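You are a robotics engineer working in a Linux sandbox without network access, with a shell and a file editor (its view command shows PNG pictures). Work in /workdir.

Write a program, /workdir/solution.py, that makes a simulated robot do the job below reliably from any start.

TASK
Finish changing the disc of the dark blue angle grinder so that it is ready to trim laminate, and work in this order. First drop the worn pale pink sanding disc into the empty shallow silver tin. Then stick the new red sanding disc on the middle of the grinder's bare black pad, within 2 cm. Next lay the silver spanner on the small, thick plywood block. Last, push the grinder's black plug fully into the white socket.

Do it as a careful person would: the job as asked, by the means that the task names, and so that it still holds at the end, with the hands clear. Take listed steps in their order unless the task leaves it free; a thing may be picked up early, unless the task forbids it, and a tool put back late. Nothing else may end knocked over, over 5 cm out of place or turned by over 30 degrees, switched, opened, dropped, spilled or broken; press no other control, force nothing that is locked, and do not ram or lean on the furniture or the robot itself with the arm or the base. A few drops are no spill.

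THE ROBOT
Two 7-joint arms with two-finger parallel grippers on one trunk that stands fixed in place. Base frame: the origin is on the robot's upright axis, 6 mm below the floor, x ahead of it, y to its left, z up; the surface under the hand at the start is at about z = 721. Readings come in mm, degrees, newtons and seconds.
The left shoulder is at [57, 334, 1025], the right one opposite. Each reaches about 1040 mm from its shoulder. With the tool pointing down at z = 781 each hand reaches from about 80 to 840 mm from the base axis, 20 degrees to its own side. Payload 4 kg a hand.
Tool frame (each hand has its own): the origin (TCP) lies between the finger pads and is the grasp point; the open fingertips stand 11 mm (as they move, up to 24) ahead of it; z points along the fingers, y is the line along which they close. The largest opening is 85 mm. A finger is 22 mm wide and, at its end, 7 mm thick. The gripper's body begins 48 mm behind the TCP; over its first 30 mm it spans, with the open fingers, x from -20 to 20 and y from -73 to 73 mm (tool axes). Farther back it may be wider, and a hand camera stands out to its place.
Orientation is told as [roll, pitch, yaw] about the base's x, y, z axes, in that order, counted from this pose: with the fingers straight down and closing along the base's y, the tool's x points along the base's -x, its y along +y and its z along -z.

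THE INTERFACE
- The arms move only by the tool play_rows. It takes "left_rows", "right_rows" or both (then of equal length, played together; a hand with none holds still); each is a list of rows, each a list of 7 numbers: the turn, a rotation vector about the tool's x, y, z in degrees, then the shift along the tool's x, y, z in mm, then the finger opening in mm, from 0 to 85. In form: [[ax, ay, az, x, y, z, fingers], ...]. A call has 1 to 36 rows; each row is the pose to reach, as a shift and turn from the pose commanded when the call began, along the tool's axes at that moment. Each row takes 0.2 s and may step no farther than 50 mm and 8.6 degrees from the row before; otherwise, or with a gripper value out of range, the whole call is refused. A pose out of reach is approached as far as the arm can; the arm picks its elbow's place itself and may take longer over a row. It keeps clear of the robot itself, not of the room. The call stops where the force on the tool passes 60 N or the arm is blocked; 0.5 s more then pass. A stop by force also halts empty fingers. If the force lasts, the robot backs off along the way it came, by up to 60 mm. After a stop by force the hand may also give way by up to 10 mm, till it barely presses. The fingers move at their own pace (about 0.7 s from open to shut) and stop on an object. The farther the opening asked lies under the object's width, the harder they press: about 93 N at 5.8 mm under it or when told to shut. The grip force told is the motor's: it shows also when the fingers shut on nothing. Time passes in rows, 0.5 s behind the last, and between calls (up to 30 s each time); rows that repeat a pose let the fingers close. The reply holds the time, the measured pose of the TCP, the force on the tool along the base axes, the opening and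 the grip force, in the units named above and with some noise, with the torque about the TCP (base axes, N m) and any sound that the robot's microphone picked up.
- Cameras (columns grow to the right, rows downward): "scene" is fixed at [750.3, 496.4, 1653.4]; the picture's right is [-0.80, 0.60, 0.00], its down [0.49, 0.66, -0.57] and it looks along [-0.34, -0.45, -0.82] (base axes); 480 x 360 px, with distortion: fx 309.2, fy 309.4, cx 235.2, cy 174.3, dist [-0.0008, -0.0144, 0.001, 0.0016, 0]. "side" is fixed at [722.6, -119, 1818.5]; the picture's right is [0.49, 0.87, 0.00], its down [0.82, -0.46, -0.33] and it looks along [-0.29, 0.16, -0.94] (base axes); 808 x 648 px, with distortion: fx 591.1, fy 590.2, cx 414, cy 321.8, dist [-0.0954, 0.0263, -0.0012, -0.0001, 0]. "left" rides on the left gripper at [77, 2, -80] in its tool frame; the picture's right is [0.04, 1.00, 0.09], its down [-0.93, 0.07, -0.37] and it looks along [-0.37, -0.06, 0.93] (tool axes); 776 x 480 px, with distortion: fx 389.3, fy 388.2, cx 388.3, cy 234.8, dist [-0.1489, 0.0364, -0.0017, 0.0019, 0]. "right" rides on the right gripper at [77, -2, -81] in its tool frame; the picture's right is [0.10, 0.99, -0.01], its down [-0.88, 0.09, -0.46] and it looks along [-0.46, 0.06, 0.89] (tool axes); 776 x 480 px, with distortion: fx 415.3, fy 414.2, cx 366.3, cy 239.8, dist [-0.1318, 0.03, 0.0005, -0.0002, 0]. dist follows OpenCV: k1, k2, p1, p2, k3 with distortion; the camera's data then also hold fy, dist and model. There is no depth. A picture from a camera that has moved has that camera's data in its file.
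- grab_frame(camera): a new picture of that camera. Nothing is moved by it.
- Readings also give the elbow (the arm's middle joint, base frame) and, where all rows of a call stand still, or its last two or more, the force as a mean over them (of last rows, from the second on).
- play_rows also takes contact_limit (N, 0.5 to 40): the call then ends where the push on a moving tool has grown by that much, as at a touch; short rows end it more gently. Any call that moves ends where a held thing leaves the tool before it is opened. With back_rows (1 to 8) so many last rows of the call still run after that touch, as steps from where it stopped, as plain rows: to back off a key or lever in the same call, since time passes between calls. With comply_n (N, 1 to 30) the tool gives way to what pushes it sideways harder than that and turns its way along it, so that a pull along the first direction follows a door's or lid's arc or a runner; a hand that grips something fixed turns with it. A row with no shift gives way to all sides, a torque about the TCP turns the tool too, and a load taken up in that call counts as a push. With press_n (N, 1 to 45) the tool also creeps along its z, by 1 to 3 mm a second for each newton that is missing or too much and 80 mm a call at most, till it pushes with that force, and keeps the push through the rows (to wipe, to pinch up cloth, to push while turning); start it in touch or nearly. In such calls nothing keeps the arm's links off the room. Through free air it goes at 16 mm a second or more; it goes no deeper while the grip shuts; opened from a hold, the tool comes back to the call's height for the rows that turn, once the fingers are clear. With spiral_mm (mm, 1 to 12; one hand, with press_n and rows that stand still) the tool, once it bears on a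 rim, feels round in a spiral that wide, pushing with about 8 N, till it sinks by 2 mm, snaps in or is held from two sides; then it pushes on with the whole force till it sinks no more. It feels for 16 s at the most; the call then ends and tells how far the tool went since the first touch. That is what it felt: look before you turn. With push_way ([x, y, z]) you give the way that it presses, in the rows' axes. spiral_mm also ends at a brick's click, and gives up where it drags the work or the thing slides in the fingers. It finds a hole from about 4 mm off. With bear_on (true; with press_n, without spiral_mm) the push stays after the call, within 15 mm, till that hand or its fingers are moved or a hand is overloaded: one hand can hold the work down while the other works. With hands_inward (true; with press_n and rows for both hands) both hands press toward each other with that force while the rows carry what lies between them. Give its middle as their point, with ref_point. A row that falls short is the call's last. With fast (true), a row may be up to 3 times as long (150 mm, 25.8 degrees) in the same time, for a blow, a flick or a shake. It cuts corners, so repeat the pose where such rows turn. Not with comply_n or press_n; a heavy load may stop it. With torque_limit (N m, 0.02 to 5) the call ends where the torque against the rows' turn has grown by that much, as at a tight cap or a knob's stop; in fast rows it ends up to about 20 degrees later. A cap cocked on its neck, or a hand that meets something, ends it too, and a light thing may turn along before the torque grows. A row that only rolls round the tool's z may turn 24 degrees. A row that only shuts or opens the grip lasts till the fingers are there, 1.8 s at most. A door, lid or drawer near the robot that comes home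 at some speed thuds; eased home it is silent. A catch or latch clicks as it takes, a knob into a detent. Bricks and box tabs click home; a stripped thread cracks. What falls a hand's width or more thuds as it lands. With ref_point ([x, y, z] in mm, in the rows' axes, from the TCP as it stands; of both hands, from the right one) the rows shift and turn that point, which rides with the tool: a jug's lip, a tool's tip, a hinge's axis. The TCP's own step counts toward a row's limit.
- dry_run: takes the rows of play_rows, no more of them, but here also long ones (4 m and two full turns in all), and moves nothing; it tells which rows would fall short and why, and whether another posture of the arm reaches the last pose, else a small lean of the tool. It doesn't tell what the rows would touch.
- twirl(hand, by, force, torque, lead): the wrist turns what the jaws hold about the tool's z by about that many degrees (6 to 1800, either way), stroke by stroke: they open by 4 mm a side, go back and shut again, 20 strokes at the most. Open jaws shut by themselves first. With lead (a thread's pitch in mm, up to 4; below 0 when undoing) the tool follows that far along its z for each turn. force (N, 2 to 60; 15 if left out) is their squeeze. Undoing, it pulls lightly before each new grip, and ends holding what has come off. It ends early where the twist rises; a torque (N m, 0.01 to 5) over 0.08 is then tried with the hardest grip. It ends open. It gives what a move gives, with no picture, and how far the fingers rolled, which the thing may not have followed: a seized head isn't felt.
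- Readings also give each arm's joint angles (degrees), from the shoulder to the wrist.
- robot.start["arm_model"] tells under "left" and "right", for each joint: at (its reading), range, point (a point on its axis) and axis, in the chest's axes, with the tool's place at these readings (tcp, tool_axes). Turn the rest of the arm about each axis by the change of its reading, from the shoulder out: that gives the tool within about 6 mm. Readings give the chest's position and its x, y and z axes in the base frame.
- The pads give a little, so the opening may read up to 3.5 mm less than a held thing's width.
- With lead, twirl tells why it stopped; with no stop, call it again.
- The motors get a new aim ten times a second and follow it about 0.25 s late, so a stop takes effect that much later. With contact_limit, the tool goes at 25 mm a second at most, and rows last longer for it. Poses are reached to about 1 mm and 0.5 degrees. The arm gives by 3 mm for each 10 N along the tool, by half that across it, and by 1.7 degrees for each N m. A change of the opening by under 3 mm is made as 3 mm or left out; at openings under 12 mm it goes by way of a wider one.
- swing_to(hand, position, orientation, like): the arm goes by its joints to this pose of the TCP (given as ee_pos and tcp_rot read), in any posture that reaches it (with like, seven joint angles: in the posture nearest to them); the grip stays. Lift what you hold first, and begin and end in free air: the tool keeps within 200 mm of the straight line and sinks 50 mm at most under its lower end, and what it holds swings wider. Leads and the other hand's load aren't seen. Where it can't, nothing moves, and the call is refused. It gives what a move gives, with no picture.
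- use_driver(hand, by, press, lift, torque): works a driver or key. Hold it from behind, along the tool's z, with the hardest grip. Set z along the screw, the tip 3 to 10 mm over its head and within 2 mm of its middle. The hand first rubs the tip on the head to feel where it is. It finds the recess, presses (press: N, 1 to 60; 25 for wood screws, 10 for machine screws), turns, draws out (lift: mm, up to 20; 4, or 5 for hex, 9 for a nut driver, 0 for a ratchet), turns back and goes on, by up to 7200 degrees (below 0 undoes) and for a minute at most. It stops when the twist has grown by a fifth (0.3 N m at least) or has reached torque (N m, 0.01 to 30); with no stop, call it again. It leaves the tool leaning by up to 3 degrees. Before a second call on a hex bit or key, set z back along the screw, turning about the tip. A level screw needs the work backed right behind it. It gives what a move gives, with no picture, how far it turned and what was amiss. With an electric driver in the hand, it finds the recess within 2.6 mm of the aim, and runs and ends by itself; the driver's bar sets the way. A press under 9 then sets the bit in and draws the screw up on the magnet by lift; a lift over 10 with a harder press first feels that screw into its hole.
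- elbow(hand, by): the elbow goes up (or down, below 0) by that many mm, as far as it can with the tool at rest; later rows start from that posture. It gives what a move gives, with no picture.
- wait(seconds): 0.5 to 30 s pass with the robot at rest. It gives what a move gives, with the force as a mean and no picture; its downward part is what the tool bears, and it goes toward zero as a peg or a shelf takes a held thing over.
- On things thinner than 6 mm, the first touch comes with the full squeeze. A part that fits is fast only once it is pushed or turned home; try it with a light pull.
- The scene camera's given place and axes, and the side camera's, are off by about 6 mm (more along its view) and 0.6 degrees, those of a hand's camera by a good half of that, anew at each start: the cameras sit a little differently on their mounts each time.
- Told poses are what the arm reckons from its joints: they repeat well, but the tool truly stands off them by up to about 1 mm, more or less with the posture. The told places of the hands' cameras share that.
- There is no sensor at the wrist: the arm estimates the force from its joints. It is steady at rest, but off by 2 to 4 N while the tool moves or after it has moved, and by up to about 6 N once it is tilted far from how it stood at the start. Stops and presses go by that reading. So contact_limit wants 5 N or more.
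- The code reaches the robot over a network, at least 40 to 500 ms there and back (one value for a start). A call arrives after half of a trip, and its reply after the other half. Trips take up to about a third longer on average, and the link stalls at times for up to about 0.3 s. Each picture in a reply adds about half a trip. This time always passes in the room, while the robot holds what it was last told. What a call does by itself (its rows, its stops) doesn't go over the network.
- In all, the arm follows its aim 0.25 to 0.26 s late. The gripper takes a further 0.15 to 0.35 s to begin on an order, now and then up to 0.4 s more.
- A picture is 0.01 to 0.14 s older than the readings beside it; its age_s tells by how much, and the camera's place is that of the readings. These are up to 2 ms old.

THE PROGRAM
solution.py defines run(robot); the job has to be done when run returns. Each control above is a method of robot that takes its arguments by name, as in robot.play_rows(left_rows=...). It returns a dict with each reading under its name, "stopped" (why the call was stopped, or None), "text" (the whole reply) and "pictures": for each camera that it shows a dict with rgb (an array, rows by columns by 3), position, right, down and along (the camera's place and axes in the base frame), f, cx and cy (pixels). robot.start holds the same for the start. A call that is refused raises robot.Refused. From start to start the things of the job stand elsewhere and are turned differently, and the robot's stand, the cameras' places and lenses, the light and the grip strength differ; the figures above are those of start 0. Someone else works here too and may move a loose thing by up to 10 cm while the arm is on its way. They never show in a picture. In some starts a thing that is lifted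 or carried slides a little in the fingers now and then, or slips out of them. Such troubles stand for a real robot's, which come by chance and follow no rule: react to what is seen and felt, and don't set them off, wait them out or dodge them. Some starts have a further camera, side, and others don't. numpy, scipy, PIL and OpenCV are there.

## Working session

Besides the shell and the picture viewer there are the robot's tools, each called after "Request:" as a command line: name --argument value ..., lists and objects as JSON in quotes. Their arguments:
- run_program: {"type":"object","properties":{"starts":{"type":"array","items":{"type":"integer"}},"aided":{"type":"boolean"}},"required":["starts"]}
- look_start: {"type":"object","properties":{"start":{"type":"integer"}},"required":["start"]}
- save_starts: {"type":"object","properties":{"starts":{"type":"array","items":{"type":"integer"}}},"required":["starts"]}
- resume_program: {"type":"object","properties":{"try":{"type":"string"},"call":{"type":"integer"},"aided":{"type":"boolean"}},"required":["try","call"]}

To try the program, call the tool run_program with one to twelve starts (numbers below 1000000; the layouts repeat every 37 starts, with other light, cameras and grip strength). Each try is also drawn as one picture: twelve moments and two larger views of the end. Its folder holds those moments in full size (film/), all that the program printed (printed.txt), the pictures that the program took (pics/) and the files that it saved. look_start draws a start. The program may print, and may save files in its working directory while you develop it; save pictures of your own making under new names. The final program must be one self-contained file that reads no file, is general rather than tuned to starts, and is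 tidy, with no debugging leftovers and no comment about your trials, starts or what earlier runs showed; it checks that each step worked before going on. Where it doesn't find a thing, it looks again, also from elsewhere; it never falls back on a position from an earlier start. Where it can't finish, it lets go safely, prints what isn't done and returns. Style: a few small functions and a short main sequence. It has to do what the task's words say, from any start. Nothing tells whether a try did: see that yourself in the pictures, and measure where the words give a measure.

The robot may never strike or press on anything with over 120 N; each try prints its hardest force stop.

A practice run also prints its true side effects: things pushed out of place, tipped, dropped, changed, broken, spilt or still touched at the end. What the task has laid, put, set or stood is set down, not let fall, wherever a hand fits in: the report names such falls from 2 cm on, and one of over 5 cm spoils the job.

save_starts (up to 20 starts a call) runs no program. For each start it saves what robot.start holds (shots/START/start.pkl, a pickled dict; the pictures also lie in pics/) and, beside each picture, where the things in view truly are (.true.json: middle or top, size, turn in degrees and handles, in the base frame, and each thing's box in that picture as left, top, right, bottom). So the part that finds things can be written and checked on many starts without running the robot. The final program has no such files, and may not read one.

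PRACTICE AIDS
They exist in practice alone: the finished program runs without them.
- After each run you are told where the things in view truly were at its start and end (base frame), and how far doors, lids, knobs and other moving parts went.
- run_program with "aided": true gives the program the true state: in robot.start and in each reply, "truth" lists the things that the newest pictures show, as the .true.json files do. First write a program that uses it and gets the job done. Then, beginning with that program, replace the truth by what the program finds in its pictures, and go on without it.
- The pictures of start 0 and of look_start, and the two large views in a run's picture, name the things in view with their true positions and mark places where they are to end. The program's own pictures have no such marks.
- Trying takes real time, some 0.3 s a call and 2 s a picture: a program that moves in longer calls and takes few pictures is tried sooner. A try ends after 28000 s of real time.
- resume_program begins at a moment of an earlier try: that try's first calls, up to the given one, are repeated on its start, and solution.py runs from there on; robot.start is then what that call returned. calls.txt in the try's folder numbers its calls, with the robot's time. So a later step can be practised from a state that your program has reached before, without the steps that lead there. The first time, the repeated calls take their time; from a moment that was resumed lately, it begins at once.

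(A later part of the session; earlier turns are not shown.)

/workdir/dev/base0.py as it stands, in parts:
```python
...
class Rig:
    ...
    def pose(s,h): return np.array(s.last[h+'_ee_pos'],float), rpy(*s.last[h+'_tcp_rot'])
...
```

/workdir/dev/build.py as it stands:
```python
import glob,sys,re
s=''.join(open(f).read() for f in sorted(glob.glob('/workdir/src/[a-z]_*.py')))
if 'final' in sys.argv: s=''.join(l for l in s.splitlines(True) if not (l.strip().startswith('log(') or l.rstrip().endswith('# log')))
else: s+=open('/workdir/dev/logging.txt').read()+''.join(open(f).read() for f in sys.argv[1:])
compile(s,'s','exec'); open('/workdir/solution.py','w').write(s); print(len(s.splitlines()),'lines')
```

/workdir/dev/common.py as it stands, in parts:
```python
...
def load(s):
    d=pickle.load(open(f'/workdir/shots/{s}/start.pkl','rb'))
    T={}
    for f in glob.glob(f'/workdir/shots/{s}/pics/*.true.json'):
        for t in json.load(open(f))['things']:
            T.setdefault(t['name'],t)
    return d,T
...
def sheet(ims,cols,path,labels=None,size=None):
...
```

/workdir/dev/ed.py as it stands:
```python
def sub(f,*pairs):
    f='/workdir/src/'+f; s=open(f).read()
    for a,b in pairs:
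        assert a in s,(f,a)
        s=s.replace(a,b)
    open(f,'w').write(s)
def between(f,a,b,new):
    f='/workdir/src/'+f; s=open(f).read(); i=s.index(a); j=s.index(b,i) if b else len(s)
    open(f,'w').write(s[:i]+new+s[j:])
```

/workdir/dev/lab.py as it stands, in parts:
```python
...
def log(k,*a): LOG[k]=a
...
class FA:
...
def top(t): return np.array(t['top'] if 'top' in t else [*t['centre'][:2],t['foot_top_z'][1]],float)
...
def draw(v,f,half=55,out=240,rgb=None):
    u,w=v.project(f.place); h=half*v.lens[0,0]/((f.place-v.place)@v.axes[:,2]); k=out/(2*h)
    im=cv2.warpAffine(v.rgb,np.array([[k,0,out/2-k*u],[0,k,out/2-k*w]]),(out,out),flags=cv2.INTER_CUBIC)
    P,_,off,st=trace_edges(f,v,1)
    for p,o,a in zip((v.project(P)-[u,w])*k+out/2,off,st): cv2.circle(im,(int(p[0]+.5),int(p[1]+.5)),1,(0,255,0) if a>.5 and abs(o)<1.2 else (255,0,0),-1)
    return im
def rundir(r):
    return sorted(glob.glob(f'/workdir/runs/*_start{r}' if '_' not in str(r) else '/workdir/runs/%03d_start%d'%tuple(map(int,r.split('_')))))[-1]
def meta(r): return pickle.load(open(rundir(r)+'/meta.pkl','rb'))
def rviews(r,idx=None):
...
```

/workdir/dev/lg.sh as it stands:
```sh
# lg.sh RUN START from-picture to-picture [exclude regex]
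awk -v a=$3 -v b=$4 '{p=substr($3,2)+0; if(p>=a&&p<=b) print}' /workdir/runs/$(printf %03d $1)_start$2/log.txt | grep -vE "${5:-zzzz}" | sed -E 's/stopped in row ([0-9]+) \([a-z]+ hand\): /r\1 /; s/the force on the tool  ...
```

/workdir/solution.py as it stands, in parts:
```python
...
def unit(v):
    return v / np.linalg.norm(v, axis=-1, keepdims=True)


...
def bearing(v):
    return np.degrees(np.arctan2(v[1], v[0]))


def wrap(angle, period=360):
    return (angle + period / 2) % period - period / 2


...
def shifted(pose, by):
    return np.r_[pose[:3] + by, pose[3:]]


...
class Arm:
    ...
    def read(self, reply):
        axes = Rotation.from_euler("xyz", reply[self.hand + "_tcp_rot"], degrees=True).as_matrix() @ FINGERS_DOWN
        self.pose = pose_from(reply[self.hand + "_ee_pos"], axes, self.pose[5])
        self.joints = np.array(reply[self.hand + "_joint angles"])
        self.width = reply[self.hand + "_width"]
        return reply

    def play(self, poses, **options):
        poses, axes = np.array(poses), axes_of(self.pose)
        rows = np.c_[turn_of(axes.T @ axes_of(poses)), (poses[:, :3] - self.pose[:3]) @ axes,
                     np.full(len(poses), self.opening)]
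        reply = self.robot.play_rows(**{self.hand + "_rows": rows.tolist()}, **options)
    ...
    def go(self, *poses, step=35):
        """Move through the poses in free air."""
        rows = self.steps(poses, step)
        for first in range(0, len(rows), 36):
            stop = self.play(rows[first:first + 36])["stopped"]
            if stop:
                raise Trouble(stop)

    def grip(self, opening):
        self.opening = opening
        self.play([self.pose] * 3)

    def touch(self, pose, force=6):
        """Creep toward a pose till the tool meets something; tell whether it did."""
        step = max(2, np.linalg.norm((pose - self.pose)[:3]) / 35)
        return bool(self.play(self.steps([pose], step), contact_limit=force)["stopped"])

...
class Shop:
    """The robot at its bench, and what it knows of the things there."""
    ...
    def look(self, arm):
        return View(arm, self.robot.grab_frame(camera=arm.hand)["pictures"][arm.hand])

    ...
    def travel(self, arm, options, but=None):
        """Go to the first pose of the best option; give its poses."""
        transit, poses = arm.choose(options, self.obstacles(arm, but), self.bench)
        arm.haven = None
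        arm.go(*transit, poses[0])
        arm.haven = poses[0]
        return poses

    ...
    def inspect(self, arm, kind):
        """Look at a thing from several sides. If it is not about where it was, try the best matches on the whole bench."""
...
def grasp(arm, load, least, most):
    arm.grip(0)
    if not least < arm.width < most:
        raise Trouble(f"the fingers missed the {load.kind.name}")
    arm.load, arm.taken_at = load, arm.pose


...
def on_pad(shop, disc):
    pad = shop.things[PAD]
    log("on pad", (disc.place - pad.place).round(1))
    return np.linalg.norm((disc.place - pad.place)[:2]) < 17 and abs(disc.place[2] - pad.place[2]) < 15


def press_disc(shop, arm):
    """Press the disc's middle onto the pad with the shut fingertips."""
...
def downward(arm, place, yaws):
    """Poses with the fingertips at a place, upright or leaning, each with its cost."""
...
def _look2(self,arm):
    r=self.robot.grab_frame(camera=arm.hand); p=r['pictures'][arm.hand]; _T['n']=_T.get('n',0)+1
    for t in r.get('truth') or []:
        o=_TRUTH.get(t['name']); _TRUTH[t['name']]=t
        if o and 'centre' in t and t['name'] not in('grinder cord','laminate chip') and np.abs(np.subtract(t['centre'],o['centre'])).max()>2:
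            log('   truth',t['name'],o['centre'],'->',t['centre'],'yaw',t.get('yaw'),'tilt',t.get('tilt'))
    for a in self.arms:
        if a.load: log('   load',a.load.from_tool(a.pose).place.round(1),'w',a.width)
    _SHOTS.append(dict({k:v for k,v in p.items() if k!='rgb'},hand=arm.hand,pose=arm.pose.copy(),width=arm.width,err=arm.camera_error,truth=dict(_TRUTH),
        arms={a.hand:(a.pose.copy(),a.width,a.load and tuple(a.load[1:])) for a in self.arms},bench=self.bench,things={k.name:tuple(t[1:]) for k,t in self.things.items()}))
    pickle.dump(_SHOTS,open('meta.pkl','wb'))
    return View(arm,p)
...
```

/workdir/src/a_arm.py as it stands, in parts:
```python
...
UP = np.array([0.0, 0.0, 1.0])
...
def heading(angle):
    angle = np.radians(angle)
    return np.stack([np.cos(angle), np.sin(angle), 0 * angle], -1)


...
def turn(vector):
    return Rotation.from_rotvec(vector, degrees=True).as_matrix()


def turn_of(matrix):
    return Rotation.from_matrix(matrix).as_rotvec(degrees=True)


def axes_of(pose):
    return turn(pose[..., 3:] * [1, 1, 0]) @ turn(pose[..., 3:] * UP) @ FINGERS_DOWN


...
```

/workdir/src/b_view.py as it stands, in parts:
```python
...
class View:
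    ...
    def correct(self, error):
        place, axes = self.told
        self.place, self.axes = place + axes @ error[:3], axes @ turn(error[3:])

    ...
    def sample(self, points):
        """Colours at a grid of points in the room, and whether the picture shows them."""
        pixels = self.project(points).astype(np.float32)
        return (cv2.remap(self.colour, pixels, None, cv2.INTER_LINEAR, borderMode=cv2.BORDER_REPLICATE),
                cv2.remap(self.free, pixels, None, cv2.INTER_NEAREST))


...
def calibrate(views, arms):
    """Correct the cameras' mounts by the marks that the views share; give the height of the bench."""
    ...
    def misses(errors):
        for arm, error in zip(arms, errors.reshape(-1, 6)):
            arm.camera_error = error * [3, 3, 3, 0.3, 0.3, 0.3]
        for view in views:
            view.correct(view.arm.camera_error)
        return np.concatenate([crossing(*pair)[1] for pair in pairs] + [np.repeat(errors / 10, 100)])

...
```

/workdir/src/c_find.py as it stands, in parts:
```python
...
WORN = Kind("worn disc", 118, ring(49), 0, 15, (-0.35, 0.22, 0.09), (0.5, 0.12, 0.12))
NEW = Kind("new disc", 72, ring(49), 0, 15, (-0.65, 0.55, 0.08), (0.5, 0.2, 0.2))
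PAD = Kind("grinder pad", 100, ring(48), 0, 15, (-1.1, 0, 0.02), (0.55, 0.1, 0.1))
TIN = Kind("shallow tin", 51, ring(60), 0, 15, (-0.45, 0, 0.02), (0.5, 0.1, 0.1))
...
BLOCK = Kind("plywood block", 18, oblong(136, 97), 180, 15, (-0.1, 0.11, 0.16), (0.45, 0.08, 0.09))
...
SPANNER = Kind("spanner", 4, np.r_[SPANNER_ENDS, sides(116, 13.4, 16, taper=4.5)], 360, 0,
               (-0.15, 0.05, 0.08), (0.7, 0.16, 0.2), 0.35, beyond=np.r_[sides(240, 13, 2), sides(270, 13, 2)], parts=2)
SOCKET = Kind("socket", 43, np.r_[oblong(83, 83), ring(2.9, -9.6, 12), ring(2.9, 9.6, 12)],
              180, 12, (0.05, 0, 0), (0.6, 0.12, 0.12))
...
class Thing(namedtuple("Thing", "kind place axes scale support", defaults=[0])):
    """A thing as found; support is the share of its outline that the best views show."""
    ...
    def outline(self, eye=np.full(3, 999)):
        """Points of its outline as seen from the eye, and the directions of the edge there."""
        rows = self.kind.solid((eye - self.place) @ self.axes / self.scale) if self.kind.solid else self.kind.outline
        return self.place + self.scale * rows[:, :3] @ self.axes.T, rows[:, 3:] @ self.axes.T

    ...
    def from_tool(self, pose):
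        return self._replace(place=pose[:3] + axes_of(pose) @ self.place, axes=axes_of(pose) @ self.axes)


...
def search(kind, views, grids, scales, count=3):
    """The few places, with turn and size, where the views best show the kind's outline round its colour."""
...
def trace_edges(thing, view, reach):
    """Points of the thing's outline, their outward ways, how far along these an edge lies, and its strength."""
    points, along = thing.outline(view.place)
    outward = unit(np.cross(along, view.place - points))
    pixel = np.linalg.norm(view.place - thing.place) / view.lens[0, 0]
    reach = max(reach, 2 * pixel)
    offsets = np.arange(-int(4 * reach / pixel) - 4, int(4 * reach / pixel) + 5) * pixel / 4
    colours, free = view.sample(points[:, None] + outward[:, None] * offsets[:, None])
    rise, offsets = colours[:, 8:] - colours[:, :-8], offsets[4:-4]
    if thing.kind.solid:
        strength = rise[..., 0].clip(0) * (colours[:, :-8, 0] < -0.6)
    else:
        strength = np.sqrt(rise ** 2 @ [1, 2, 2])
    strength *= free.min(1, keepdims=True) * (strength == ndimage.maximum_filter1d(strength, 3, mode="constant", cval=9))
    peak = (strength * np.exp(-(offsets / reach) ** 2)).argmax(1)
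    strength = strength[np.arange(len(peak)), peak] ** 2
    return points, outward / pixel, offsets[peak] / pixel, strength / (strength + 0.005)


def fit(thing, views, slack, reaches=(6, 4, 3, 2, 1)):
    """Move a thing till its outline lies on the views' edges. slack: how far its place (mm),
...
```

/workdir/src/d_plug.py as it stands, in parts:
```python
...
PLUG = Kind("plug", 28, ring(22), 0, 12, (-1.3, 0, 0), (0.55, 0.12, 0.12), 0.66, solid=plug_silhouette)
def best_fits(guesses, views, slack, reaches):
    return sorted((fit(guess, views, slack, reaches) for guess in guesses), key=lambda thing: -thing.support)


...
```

```bash
cd /workdir/dev && sed -i "s/a.camera_error=p\['err'\] if i>=12 else .*/a.camera_error=next((q['err'] for q in S[i:] if q['hand']==p['hand'] and q['bench']),p['err'])/" lab.py && cat > q5.py <<'E'
from lab import *
N=((PAD,'grinder pad face'),(NEW,'new coarse disc'),(BLOCK,'plywood block'),(SOCKET,'socket'),(TIN,'shallow tin'))
for r in sys.argv[1:]:
    V=rviews('21_'+r); T=V[-1].truth; arms={h:FA(h) for h in('left','right')}
    for v in V: v.arm=arms[v.arm.hand]
    for name,keep in (('upright',(0,1,2,3,7,8)),('all',range(9))):
        S=[v for v in V if v.i%9 in keep]
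        for v in V: v.correct(np.zeros(6))
        t0=time.time(); z=calibrate(S,list(arms.values())); dt=time.time()-t0
        E=[]
        for k,n in N:
            t=T[n]; g=Thing(k,top(t)+(z-T['plywood block']['foot_top_z'][0])*UP,turn(UP*t['yaw']),t['size'][0]/np.ptp(k.outline[:,0])); E.append((fit(g,S,[20,20,10,0,0,10,.1]).place-top(t)).round(1))
        print(r,'%-8s'%name,'%.0fs bench %+.1f'%(dt,z-T['plywood block']['foot_top_z'][0]),*E,'|',*[a.camera_error.round(1) for a in arms.values()])
E
export OMP_NUM_THREADS=1; (python3 q5.py 48 59 67 >/tmp/o0 & python3 q5.py 40 46 >/tmp/o1; wait); cat /tmp/o0 /tmp/o1 | tr -s ' '
```

```text
48 upright 5s bench +2.5 [ 4.8 -2.6 0.4] [ 0.9 -2.8 4.9] [ 1.4 -2.3 3.3] [ 0. -1.4 3.9] [-1. -2.1 4.3] | [ 1.5 -0.4 -1.3 -0. -0.1 0.3] [-3.2 3.6 5.3 0.3 -0.3 -0.2]
48 all 8s bench -2.0 [ 4.2 -1.5 -5.6] [ 1. -2.5 -1.6] [ 1.6 -2.1 -3.2] [ 0.5 -1.3 -3.1] [ 0.9 -3. -2.9] | [ 1.3 -4. 4.6 -0.2 0. 0.2] [-2.7 1.6 11.9 0.5 -0.4 -0.2]
59 upright 5s bench -6.5 [ 0. 0.4 -8.1] [-0.5 0.3 -5.3] [-0.1 0.6 -6.1] [ 1.5 1. -7.9] [-0.7 1.4 -6.6] | [-0.5 -2.7 -3.9 -0.1 0.1 0.2] [-0.2 0.7 3.3 -0.1 -0.1 -0.2]
59 all 7s bench -0.5 [-0.4 0.4 -1.6] [-0.3 0.3 0.1] [ 0. 0.7 -0.6] [ 1.3 1.1 -2.3] [-0.2 1.7 -1.6] | [-0.8 -0.5 -9.2 -0.1 0.2 0.2] [-0.2 3.6 -1.7 -0.1 -0.1 -0.2]
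67 upright 3s bench -1.5 [ 0.5 0.1 -3. ] [ 0.1 -0.8 -1.5] [-0.2 -0.4 -2. ] [-0.9 -0.3 -3.9] [ 1.2 -0.6 -5.1] | [ 2. -1.8 -3.4 0.2 -0. -0.2] [0.4 2.7 3.4 0.1 0.1 0. ]
67 all 6s bench -0.5 [-0.8 0.5 -1.6] [-0.1 -0.8 -0.8] [-0.3 -0.4 -1.3] [-1.3 -0.5 -2.3] [ 1.7 -0.7 -5.2] | [ 2.8 -2.8 -3.7 0. -0.2 -0.2] [ 0.7 4. 2.4 0.2 0.1 -0. ]
40 upright 4s bench +1.5 [2.4 1.2 0.6] [0.5 0.2 2.8] [-0.2 0.1 2.4] [0.6 0.1 1. ] [-0.2 1.1 1.2] | [ 0.3 -0.2 7.3 -0.5 0.4 -0.2] [-3.3 1.2 -4.2 0.1 -0.1 -0.2]
40 all 7s bench -1.0 [ 1. 1.1 -1.3] [ 0.7 0.2 -0.2] [ 0. 0.1 -0.6] [ 0.6 0.1 -1.8] [ 0.3 0.7 -2.4] | [ 0.2 -1.1 10.4 -0.4 0.4 -0.1] [-3.3 0.4 -1.6 0.1 -0.1 -0.2]
46 upright 4s bench -4.5 [-0.7 -1.8 -5.2] [-0.5 -1.3 -3.1] [-0.2 -1.5 -3.6] [-0.4 -0.7 -3.4] [-0.5 -0.3 -4.8] | [-0.9 2.5 3.2 0.1 0.3 -0.1] [-0.8 -2.2 -1.7 -0.2 0.4 0.3]
46 all 8s bench +0.0 [-0.5 -1.4 -1.9] [-0.3 -1.1 0.6] [-0.2 -1.2 -0. ] [ 0.2 -0.7 -0.1] [-0.6 0. -1. ] | [-1.1 3.4 -0.1 0.1 0.3 -0.2] [-0.8 -0. -4.8 -0.2 0.4 0.3]
```

```bash
cd /workdir/dev && python3 - <<'E'
from ed import *
sub('b_view.py',("[3, 3, 3, 0.3, 0.3, 0.3]","[3, 3, 6, 0.3, 0.3, 0.3]"))
s=open('logging.txt').read()
s=s.replace("bench=self.bench,things=","bench=self.bench,stands={k.name:tuple(t[1:]) for k,t in self.stands.items()},things=")
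s=s.replace("(a.pose.copy(),a.width,a.load and tuple(a.load[1:]))","(a.pose.copy(),a.width,a.load and tuple(a.load[1:]),a.load and a.load.kind.name,a.joints,getattr(a,'taken_at',None),a.opening)")
s=s.replace("    return reply\nArm.read","    return reply\n_grasp=grasp\ndef grasp(arm,*a):\n    try: _grasp(arm,*a)\n    finally: log('   grasp',arm.pose.round(1),'w',arm.width)\nArm.read")
open('logging.txt','w').write(s)
E
cat > resume.py <<'E'
# resume.py RUN_START PIC body.txt : builds a solution.py with restore(robot) giving the Shop as at that picture
from lab import *
import subprocess
r,i,body=sys.argv[1],int(sys.argv[2]),sys.argv[3]
S=meta(r); p=S[i]
L=lambda x:x.tolist() if hasattr(x,'tolist') else [L(a) for a in x] if isinstance(x,(tuple,list)) else x
err={q['hand']:L(q['err']) for q in S if q['bench']}
T=p['truth']; stands=p.get('stands') or {k:(top(T[n]),np.eye(3),T[n]['size'][0]/98,0) for k,n in(('worn disc','wood stain tin'),('new disc','small wax polish tin')) if n in T}
open('/tmp/res.txt','w').write(f'''

def restore(robot):
    K={{k.name:k for k in globals().values() if isinstance(k,Kind)}}
    mk=lambda n,t: Thing(K[n],np.array(t[0]),np.array(t[1]),t[2],t[3])
    shop=Shop(robot); shop.bench={float(p['bench'])}
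    shop.things={{K[n]:mk(n,t) for n,t in {({n:L(t) for n,t in p['things'].items()})}.items()}}
    shop.stands={{K[n]:mk(n,t) for n,t in {({n:L(t) for n,t in stands.items()})}.items()}}
    shop.scale=shop.things[PAD].scale
    for a in shop.arms:
        a.camera_error=np.array({err}.get(a.hand,[0]*6)); st={({h:L(v) for h,v in p['arms'].items()})}[a.hand]
        a.pose[5]=st[0][5]+wrap(a.pose[5]-st[0][5]); a.opening=min(85,a.width)
        if st[2]: a.load=mk(st[3],st[2]); a.taken_at=np.array(st[5]); a.opening=0
    return shop
'''+open(body).read())
subprocess.run(['python3','build.py','/tmp/res.txt'])
E
cat > /tmp/b.txt <<'E'
def nudge(shop,arm,goal):
    disc=shop.things[NEW]; way=unit((goal-disc.place)*[1,1,0]); arm.grip(0)
    a=disc.place-(disc.radius+18)*way-6*UP; b=goal*[1,1,0]+a[2]*UP-(disc.radius+7)*way
    poses=shop.travel(arm,[(c,[shifted(p,60*UP),p,shifted(p,b-a)]) for c,p in downward(arm,a,bearing(way)+90+180*np.arange(-2,3))],PAD)
    arm.go(poses[1],step=10); log('touch',arm.touch(poses[2]),arm.pose-poses[2]); shop.look(arm); arm.go(poses[1],poses[0],step=10)
    log(on_pad(shop,shop.inspect(arm,NEW)))
def run(robot):
    shop=restore(robot); arm=shop.left
    log(on_pad(shop,shop.inspect(arm,NEW))); pad=shop.things[PAD].place
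    shop.posts_of0=shop.posts_of; shop.posts_of=lambda k: [] if k is NEW else shop.posts_of0(k)
    nudge(shop,arm,(pad+shop.things[NEW].place)/2)
    press_disc(shop,arm)
    nudge(shop,arm,pad)
E
python3 resume.py 20_53 28 /tmp/b.txt; sed -n 90,93p ../runs/020_start53/calls.txt
```

```text
1147 lines
90 222.1 s grab_frame
91 225.9 s play_rows
92 226.1 s grab_frame
93 228.6 s play_rows
```

Request:
resume_program --try "020_start53" --call 91 --aided true

```text
start 53: the program ran to its end; ended at 304 s after 38 calls; force stops 0; side effects: none; picture: runs/022_start53/film.png
truly, at the start (base frame, mm): used sanding disc middle [546.0, -119.0, 813.0], turned 94.0 degrees; shallow tin middle [703.0, -122.0, 726.0], turned -161.0 degrees; new coarse disc middle [523.0, 61.0, 766.0], turned 94.0 degrees; grinder pad face top [674.0, 348.0, 796.0], turned 94.0 degrees; spanner middle [731.0, 14.0, 706.0], turned -171.0 degrees; plywood block middle [438.0, 210.0, 711.0], turned 8.0 degrees; grinder plug middle [404.0, -217.0, 719.0], turned -82.0 degrees; socket middle [434.0, -412.0, 731.0], turned 94.0 degrees; glue spreader middle [675.0, 161.0, 950.0], turned 84.0 degrees; cut-off glue bottle middle [676.0, 161.0, 826.0], turned 59.0 degrees; small wax polish tin middle [523.0, 61.0, 734.0], turned 94.0 degrees; grinder switch middle [586.0, 309.0, 730.0], slid to 0.0 (shut 0.0, open 10.0); grinder pad middle [674.0, 348.0, 790.0], turned to 0.0 degrees (shut 0.0, open 360.0); angle grinder middle [562.0, 339.0, 736.0], turned 4.0 degrees; grinder cord middle [387.0, 213.0, 703.0]; wood stain tin middle [565.0, -113.0, 757.0], turned 94.0 degrees
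truly, at the end (base frame, mm): used sanding disc middle [706.0, -126.0, 707.0], turned 20.0 degrees; shallow tin middle [703.0, -122.0, 726.0], turned -161.0 degrees; new coarse disc middle [669.0, 347.0, 797.0], turned 44.0 degrees; grinder pad face top [676.0, 344.0, 796.0], turned 92.0 degrees; spanner middle [731.0, 14.0, 706.0], turned -171.0 degrees; plywood block middle [438.0, 210.0, 711.0], turned 8.0 degrees; grinder plug middle [404.0, -217.0, 719.0], turned -82.0 degrees; socket middle [434.0, -412.0, 731.0], turned 94.0 degrees; glue spreader middle [675.0, 161.0, 950.0], turned 84.0 degrees; grinder pad middle [676.0, 344.0, 790.0], turned to 1.5 degrees (shut 0.0, open 360.0); cut-off glue bottle middle [676.0, 161.0, 826.0], turned 59.0 degrees; grinder switch middle [585.0, 312.0, 730.0], slid to 0.0 (shut 0.0, open 10.0); angle grinder middle [563.0, 344.0, 736.0], turned 0.0 degrees; laminate chip middle [748.0, 280.0, 703.0], turned 166.0 degrees; laminate chip middle [733.0, 181.0, 703.0], turned -163.0 degrees; flat file middle [603.0, 417.0, 705.0], turned -173.0 degrees
truly, parts that move: grinder switch slides from 0 (shut) to 10 (open) mm: 0 at the start, 0 to 0 on the way, 0 at the end; grinder pad turns from 0 (shut) to 360 (open) degrees: 0 at the start, -0.4 to 1.5 on the way, 1.5 at the end
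```

```bash
cd /workdir; ls runs | tail -1; sh dev/lg.sh 22 53 0 99 choose
```

```text
022_start53
 239 c7 p3 find new disc 3 [657.8 352.6 798.3] 0.60 0.82 scale 0.94
 239 c7 p3 on pad [-16.6 4.6 4.4]
 239 c7 p3 False
 251 c11 p3 touch False [ 0.59423618 0.44074123 0.76278035 0.19263251 -0.05378396 -0.00029018]
 251 c12 p3 truth new coarse disc [658.0, 352.0, 797.0] -> [667.0, 351.0, 797.0] yaw 46.0 tilt 0
 268 c20 p7 find new disc 3 [667.1 350.8 797.9] 0.53 0.91 scale 0.94
 268 c20 p7 on pad [-7.3 2.8 3.9]
 268 c20 p7 True
 277 c24 p7  left [666.9 350.6 821.1 0.1 -0.1 30.1] w 0.0 F [-0.9, 0.1, 2.1] r11 touch
 287 c29 p7  left [620.5 369.1 815.4 0.2 0.5 69.6] w 0.0 F [-0.7, 1.1, 1.2] r10 touch
 287 c29 p7 touch True [-4.01689376 2.24464868 -0.47583031 0.17428602 0.46864099 0.30453998]
 287 c30 p7 truth new coarse disc [667.0, 351.0, 797.0] -> [669.0, 347.0, 797.0] yaw 44.0 tilt 0
 287 c30 p7 truth grinder pad [674.0, 348.0, 790.0] -> [676.0, 344.0, 790.0] yaw None tilt None
 287 c30 p7 truth angle grinder [562.0, 339.0, 736.0] -> [563.0, 344.0, 736.0] yaw 0.0 tilt 180
 287 c30 p7 truth grinder switch [586.0, 309.0, 730.0] -> [585.0, 312.0, 730.0] yaw None tilt None
 304 c38 p11 find new disc 3 [669.1 347.8 797.7] 0.54 0.88 scale 0.95
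 304 c38 p11 on pad [-5.2 -0.2 3.7]
 304 c38 p11 True
```

```bash
cd /workdir/dev && python3 - <<'E'
from lab import *
ims=[]
for r,i in (('19_1',41),('19_2',51),('19_4',45),('20_46',55),('20_67',52),('20_53',None)):
    S=meta(r); i=i or [k for k,p in enumerate(S) if p['arms']['right'][2] and k>30][0]
    v=rviews(r,[i])[0]; a=v.pic['arms']['right']; pl=Thing(PLUG,*a[2]).from_tool(a[0]); ims.append(draw(v,pl,55,400))
sheet(ims,3,'/tmp/a.png')
E
```

```text
(no output)
```

View /tmp/a.png

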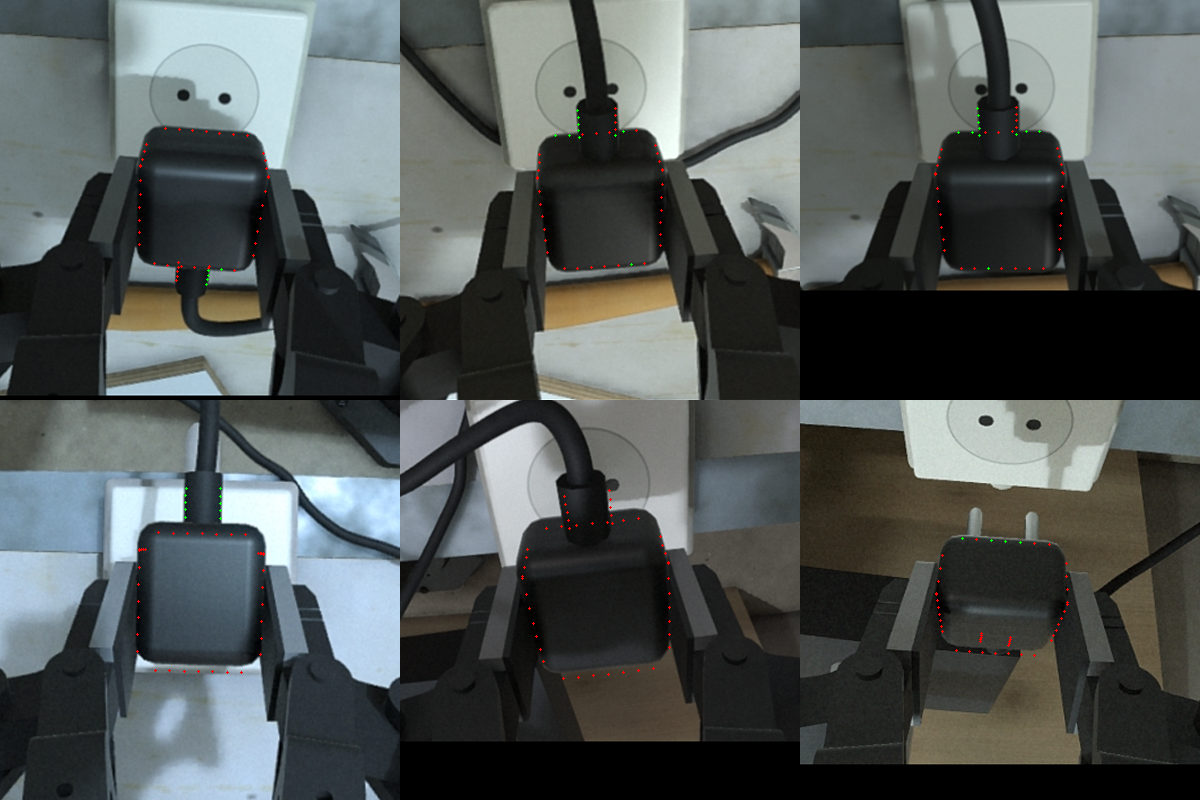

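```bash
cd /workdir/dev && cat > q6.py <<'E'
from lab import *
rng=np.random.default_rng(0)
def refit(v,load,pose):
    v=copy.copy(v); v.free=np.ones_like(v.free); A=axes_of(pose); v.place,v.axes=(v.place-pose[:3])@A,A.T@v.axes
    G=(load._replace(place=load.place+[x,0,0],axes=turn(t)@load.axes) for x in (-6,0,6) for t in itertools.product((-12,0,12),(-15,0,15),[0]))
    return best_fits(G,[v],[10,1,10,20,20,10,0],(5,3,2,1,0.5))[0],v
ims=[]
for r,i in (('19_1',41),('19_2',51),('19_4',45),('20_46',55),('20_67',52),('20_53',None)):
    S=meta(r); i=i or [k for k,p in enumerate(S) if p['arms']['right'][2] and k>30][0]
    v=rviews(r,[i])[0]; a=v.pic['arms']['right']; load=Thing(PLUG,*a[2]); t=v.truth['grinder plug']
    print(r,'w',a[1],'scale %.3f'%load.scale,t['centre'],t['yaw'],t['tilt'],load.from_tool(a[0]).place,'%.1f'%bearing(load.from_tool(a[0]).axes[:,0]))
    load=load._replace(scale=a[1]/34.3)
    for k in range(4):
        g=load._replace(place=load.place+rng.normal(0,4,3)*[1,0,1]*(k>0),axes=turn(rng.normal(0,8,3)*[1,1,.3]*(k>0))@load.axes)
        f,w=refit(v,g,a[0]); print('    d',f.place-load.place,'rot',turn_of(f.axes@load.axes.T),'%.2f'%f.support)
        if k==0: ims.append(draw(w,f,40,300))
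sheet(ims,3,'/tmp/a.png')
E
python3 q6.py
```

```text
19_1 w 34.0 scale 0.971 [398.0, -396.0, 816.0] 89.0 1 [ 397.28 -395.33  825.75] 88.5
    d [-0.29 -0.3   1.16] rot [ 0.5  -7.03 -0.14] 0.84
    d [-0.   -0.29  0.5 ] rot [ 0.25 -3.24 -0.31] 0.84
    d [-1.94  0.27 -7.25] rot [ 3.88 10.31  1.37] 0.74
    d [-0.07 -0.31  0.57] rot [ 0.67 -2.71 -0.32] 0.86
19_2 w 33.7 scale 0.960 [423.0, -428.0, 812.0] -85.0 2 [ 422.86 -428.12  822.85] -85.4
    d [-0.28  0.22  0.  ] rot [ 2.36 -0.25 -0.21] 0.89
    d [-0.29  0.25  0.03] rot [ 1.64 -0.05 -0.26] 0.87
    d [-0.49  0.2   0.25] rot [ 2.23  0.   -0.11] 0.87
    d [-0.37  0.23  0.1 ] rot [ 2.1   0.53 -0.14] 0.89
19_4 w 34.1 scale 0.972 [370.0, -402.0, 808.0] -94.0 1 [ 369.89 -401.74  816.56] -93.7
    d [ 0.47  0.27 -2.12] rot [ 3.88 -5.3   0.24] 0.69
    d [ 0.54  0.38 -2.49] rot [ 3.45 -2.64 -0.11] 0.75
    d [-0.1   0.12 -0.31] rot [-1.22  0.69  0.41] 0.71
    d [-0.2   0.19 -0.35] rot [-2.55 -0.92  0.22] 0.67
20_46 w 34.0 scale 0.985 [438.0, -422.0, 818.0] -86.0 1 [ 438.84 -422.64  823.72] -85.7
    d [ 3.15 -0.06 -0.31] rot [-0.5   4.09 -0.13] 0.82
    d [ 3.1  -0.06 -0.25] rot [-0.23  4.16 -0.02] 0.82
    d [ 2.94 -0.15 -0.09] rot [0.32 4.46 0.45] 0.80
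    d [ 3.06 -0.2  -0.27] rot [1.31 5.23 1.01] 0.84
20_67 w 38.0 scale 1.095 [360.0, -546.0, 894.0] 86.0 1 [ 357.27 -546.47  902.77] 85.5
    d [ 3.08 -0.56 -0.49] rot [-0.92  4.62 -0.53] 0.82
    d [ 2.98 -0.57 -0.3 ] rot [-0.73  4.03 -0.6 ] 0.82
    d [-3.75 -0.32 -3.13] rot [-8.44 -1.29 -0.33] 0.47
    d [ 2.77 -0.54  0.13] rot [-1.12  2.52 -0.73] 0.84
20_53 w 33.7 scale 0.977 [432.0, -412.0, 803.0] -86.0 3 [ 433.45 -412.56  813.43] -85.6
    d [-0.16 -0.45  0.3 ] rot [ 0.36 -1.22  0.52] 0.62
    d [-0.29 -0.43  0.43] rot [ 0.11 -1.96  0.64] 0.60
    d [-0.21 -0.42  0.31] rot [-0.01 -1.64  0.68] 0.60
    d [-0.58 -0.44  0.84] rot [ 0.27 -2.3   0.68] 0.61
```

```bash
cd /workdir/dev && cat > q7.py <<'E'
from lab import *
ims=[]
for r,ii in (('20_40',[15,16,17]),('20_59',[12,13,14]),('20_48',[12,14])):
    V=rviews(r,ii); p=meta(r)[ii[-1]+1]; d=Thing(WORN,*p['things']['worn disc']); t=V[0].truth['used sanding disc']; print(r,d.place,d.radius,t, V[0].truth['wood stain tin'])
    ims+=[draw(v,d,72,390) for v in V]
sheet(ims,4,'/tmp/a.png')
E
python3 q7.py
```

```text
20_40 [ 596.29 -127.12  920.07] 53.273207511662754 {'name': 'used sanding disc', 'centre': [591.0, -128.0, 923.0], 'size': [106.0, 106.0, 1.0], 'yaw': 93.0, 'tilt': 0, 'foot_top_z': [923.0, 924.0]} {'name': 'wood stain tin', 'centre': [614.0, -121.0, 860.0], 'size': [114.0, 114.0, 125.0], 'yaw': 93.0, 'tilt': 0, 'foot_top_z': [798.0, 923.0]}
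20_59 [534.27 -79.92 924.23] 52.38273030537857 {'name': 'used sanding disc', 'centre': [532.0, -81.0, 928.0], 'size': [108.0, 108.0, 2.0], 'yaw': 96.0, 'tilt': 0, 'foot_top_z': [927.0, 929.0]} {'name': 'wood stain tin', 'centre': [555.0, -73.0, 864.0], 'size': [116.0, 116.0, 127.0], 'yaw': 96.0, 'tilt': 0, 'foot_top_z': [801.0, 927.0]}
20_48 [511.37 -20.44 831.53] 46.51212475826442 {'name': 'used sanding disc', 'centre': [509.0, -19.0, 824.0], 'size': [94.0, 94.0, 1.0], 'yaw': 89.0, 'tilt': 0, 'foot_top_z': [823.0, 825.0]} {'name': 'wood stain tin', 'centre': [529.0, -14.0, 768.0], 'size': [102.0, 102.0, 111.0], 'yaw': 89.0, 'tilt': 0, 'foot_top_z': [712.0, 823.0]}
```

View /tmp/a.png

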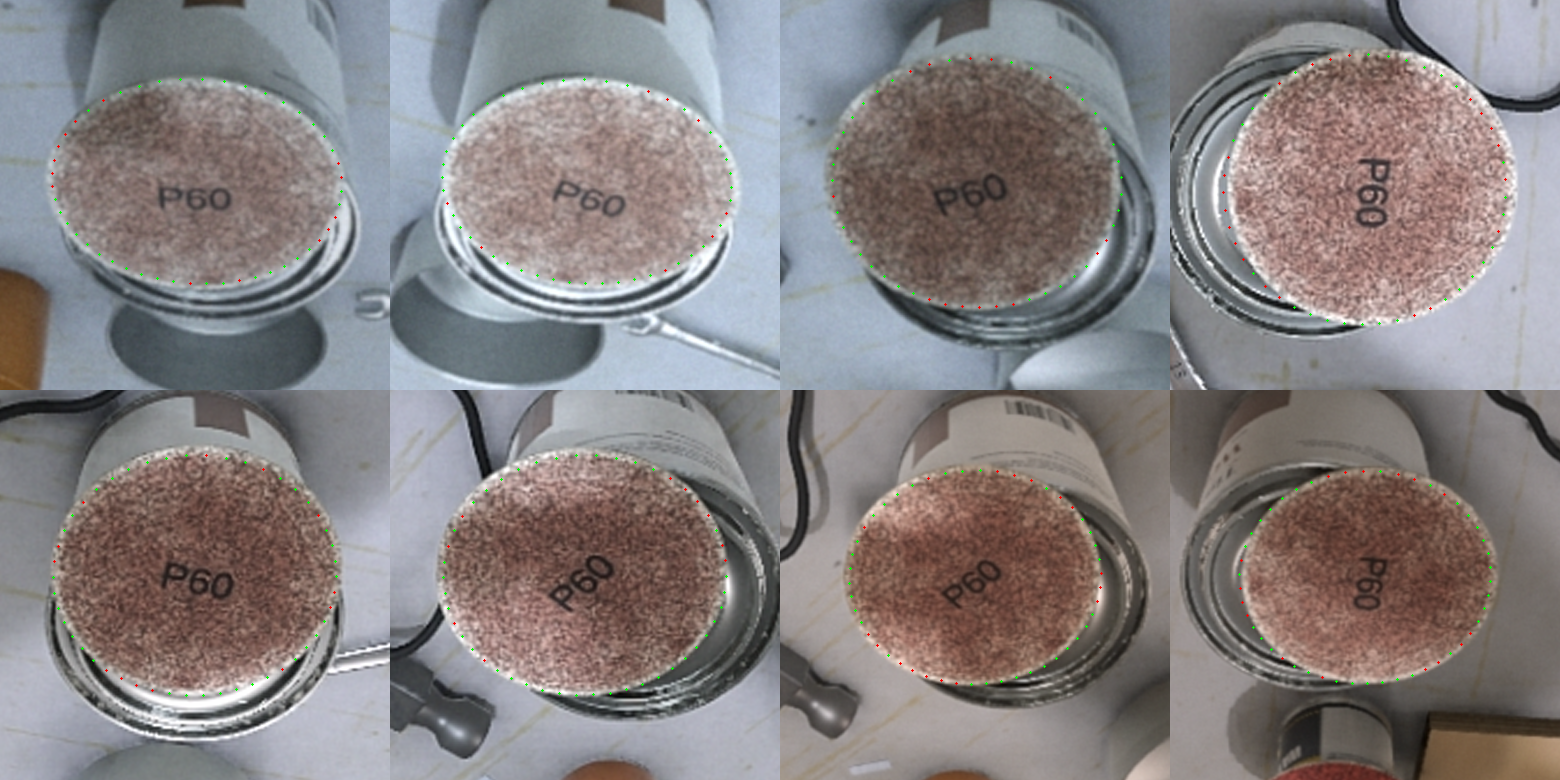

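```bash
cd /workdir/dev && python3 - <<'E'
from ed import *
sub('c_find.py',("""    colours, free = view.sample(points[:, None] + outward[:, None] * offsets[:, None])
""","""    across = points[:, None] + outward[:, None] * offsets[:, None]
    strips = [view.sample(across + along[:, None] * shift) for shift in ([0] if thing.kind.solid else range(-2, 3))]
    colours, free = (np.mean(layers, 0) for layers in zip(*strips))
"""))
E
cat > q8.py <<'E'
from lab import *
import re
K={k.name:k for k in list(globals().values()) if isinstance(k,Kind)}
TN={'worn disc':'used sanding disc','new disc':'new coarse disc','grinder pad':'grinder pad face','plug':'grinder plug'}
rng=np.random.default_rng(1)
for s in sys.argv[1:]:
    f=f'/tmp/cal{s}.pkl'
    if not os.path.exists(f):
        V=rviews('21_'+s); arms={h:FA(h) for h in('left','right')}
        for v in V: v.arm=arms[v.arm.hand]
        calibrate(V,list(arms.values())); pickle.dump({h:a.camera_error for h,a in arms.items()},open(f,'wb'))
    cal=pickle.load(open(f,'rb')); r='20_'+s; seen={}
    for l in open(rundir(r)+'/log.txt'):
        m=re.search(r' p(\d+) (stayed|find) ([a-z ]+) (\d)?',l)
        if not m or m[1]=='12' or m[4]=='1' or m[3]=='plug': continue
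        seen[m[2],m[3]]=seen.get((m[2],m[3]),set())|{m[1]}
        if len(seen[m[2],m[3]])>2 or seen.get('last')==m[1]: continue
        seen['last']=m[1]
        V=rviews(r,range(int(m[1])-int(m[4] or 1),int(m[1]))); k=K[m[3]]; t=V[-1].truth[TN.get(k.name,k.name)]
        for v in V: v.correct(cal[v.arm.hand])
        g=Thing(k,top(t)-5*UP*(k is SPANNER),turn(UP*t['yaw']),t['size'][0]/(170 if k is SPANNER else np.ptp(k.outline[:,0])))
        if m[2]=='find':
            f=fit(g._replace(place=g.place+rng.normal(0,1.5,3)),V,[20,20,min(10,k.height/3),0,0,10,.03]); print(s,m[1],'find',k.name,(f.place-g.place).round(1),'r%+.1f %.2f'%(f.radius-g.radius,f.support))
        else:
            f=fit(g._replace(place=g.place+rng.normal(0,1.5,3)),V,[10,10,0,0,0,3,0.01]); B=[fit(g._replace(place=g.place+rng.uniform(25,100)*heading(rng.uniform(0,360))),V,[10,10,0,0,0,3,0.01]).support for _ in range(30)]
            print(s,m[1],'stay',k.name,(f.place-g.place).round(1)[:2],'%.2f vs %.2f'%(f.support,np.sort(B)[-2]))
E
export OMP_NUM_THREADS=1; (python3 q8.py 48 59 67 >/tmp/o0 & python3 q8.py 40 46 >/tmp/o1; wait); cat /tmp/o0 /tmp/o1 | tr -s ' ' | sort -k3,4 | paste - -
```

```text
40 33 find new disc [ 0.8 0.4 -0.4] r-0.9 0.98	40 38 find new disc [-2.5 2.1 -0.1] r+0.0 0.00
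46 24 find new disc [-0.4 -0.5 0.1] r-1.0 0.99	46 29 find new disc [-0.8 -1.2 0.1] r-0.5 0.93
48 28 find new disc [ 0.3 -0.9 -1.9] r-0.4 0.98	48 32 find new disc [ 0.3 -1.1 -1.7] r-0.4 0.98
67 24 find new disc [-0.3 -0.3 -0.6] r-0.3 0.97	67 29 find new disc [-0. -0.7 -1.3] r-0.2 0.99
46 46 find plywood block [-0.9 -0.5 0.1] r-0.5 0.65	40 41 find spanner [-0.7 1.9 -0.7] r-1.0 0.61
40 45 find spanner [-0.6 3.6 -1.2] r-0.7 0.53	46 32 find spanner [ 0.1 -0.2 -0.2] r-0.7 0.73
46 37 find spanner [-1.5 -0.9 0.3] r-0.6 0.70	67 32 find spanner [ 1.1 -0. 1.2] r-1.2 0.72
67 35 find spanner [ 1.3 -0.1 0.9] r-0.4 0.52	40 15 find worn disc [ 2.4 0.9 -0. ] r-1.2 0.66
40 18 find worn disc [0.1 0.3 0.5] r+0.2 0.65	46 15 find worn disc [ 1.3 -0.2 0.1] r-1.0 0.73
46 21 find worn disc [-0.4 -0.4 1.2] r-0.1 0.80	48 15 find worn disc [ 2.5 -1.3 -2.2] r-0.6 0.66
48 19 find worn disc [ 2.3 -1.5 -1.8] r-0.6 0.61	59 15 find worn disc [1.7 0.6 1. ] r-1.3 0.74
59 21 find worn disc [ 0.8 2.4 -2. ] r-0.3 0.52	67 15 find worn disc [-0.2 -0.7 0.1] r+0.2 0.78
67 21 find worn disc [ 1.9 -1.1 2. ] r-0.7 0.46	40 35 stay grinder pad [-1.8 1.6] 0.50 vs 0.13
46 26 stay grinder pad [-3.5 2.3] 0.47 vs 0.20	67 26 stay grinder pad [-4.1 1.3] 0.39 vs 0.11
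40 34 stay new disc [-0.7 -0.9] 0.51 vs 0.34	46 25 stay new disc [ 2.4 -1.7] 0.88 vs 0.36
48 29 stay new disc [ 0.8 -1. ] 0.98 vs 0.29	48 33 stay new disc [ 1.1 -1.6] 0.98 vs 0.27
67 25 stay new disc [ 3.4 -1.1] 0.90 vs 0.37	46 34 stay plywood block [ 0.8 -1.4] 0.67 vs 0.33
46 43 stay plywood block [-0.6 -0.4] 0.69 vs 0.30	67 44 stay plywood block [0.7 0.2] 0.43 vs 0.21
40 26 stay shallow tin [-0.8 0.1] 0.63 vs 0.14	40 27 stay shallow tin [-1.4 2.8] 0.27 vs 0.08
46 17 stay shallow tin [-0.3 0.2] 0.61 vs 0.20	46 18 stay shallow tin [-0.4 0.4] 0.49 vs 0.06
48 21 stay shallow tin [2.6 0.9] 0.31 vs 0.09	48 22 stay shallow tin [1.8 2.4] 0.37 vs 0.06
59 17 stay shallow tin [-0.2 1. ] 0.55 vs 0.17	59 18 stay shallow tin [1.7 3.1] 0.28 vs 0.11
67 17 stay shallow tin [-0.2 -1.2] 0.57 vs 0.13	67 18 stay shallow tin [ 0.3 -2.2] 0.52 vs 0.10
40 42 stay spanner [-0.9 2.4] 0.43 vs 0.22	46 33 stay spanner [-0.3 -0.3] 0.68 vs 0.26
46 38 stay spanner [-0.5 -2.3] 0.73 vs 0.28	67 36 stay spanner [ 2. -0.3] 0.37 vs 0.25
67 43 stay spanner [-0.5 -1.4] 0.39 vs 0.30	40 25 stay worn disc [-0.2 -0.7] 0.73 vs 0.34
46 16 stay worn disc [ 1.5 -0.6] 0.63 vs 0.32	48 16 stay worn disc [-0. -4.1] 0.90 vs 0.30
48 20 stay worn disc [-1.9 -3.7] 0.74 vs 0.26	59 16 stay worn disc [1. 2.4] 0.75 vs 0.34
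67 16 stay worn disc [-2.2 0.9] 0.87 vs 0.42	
```

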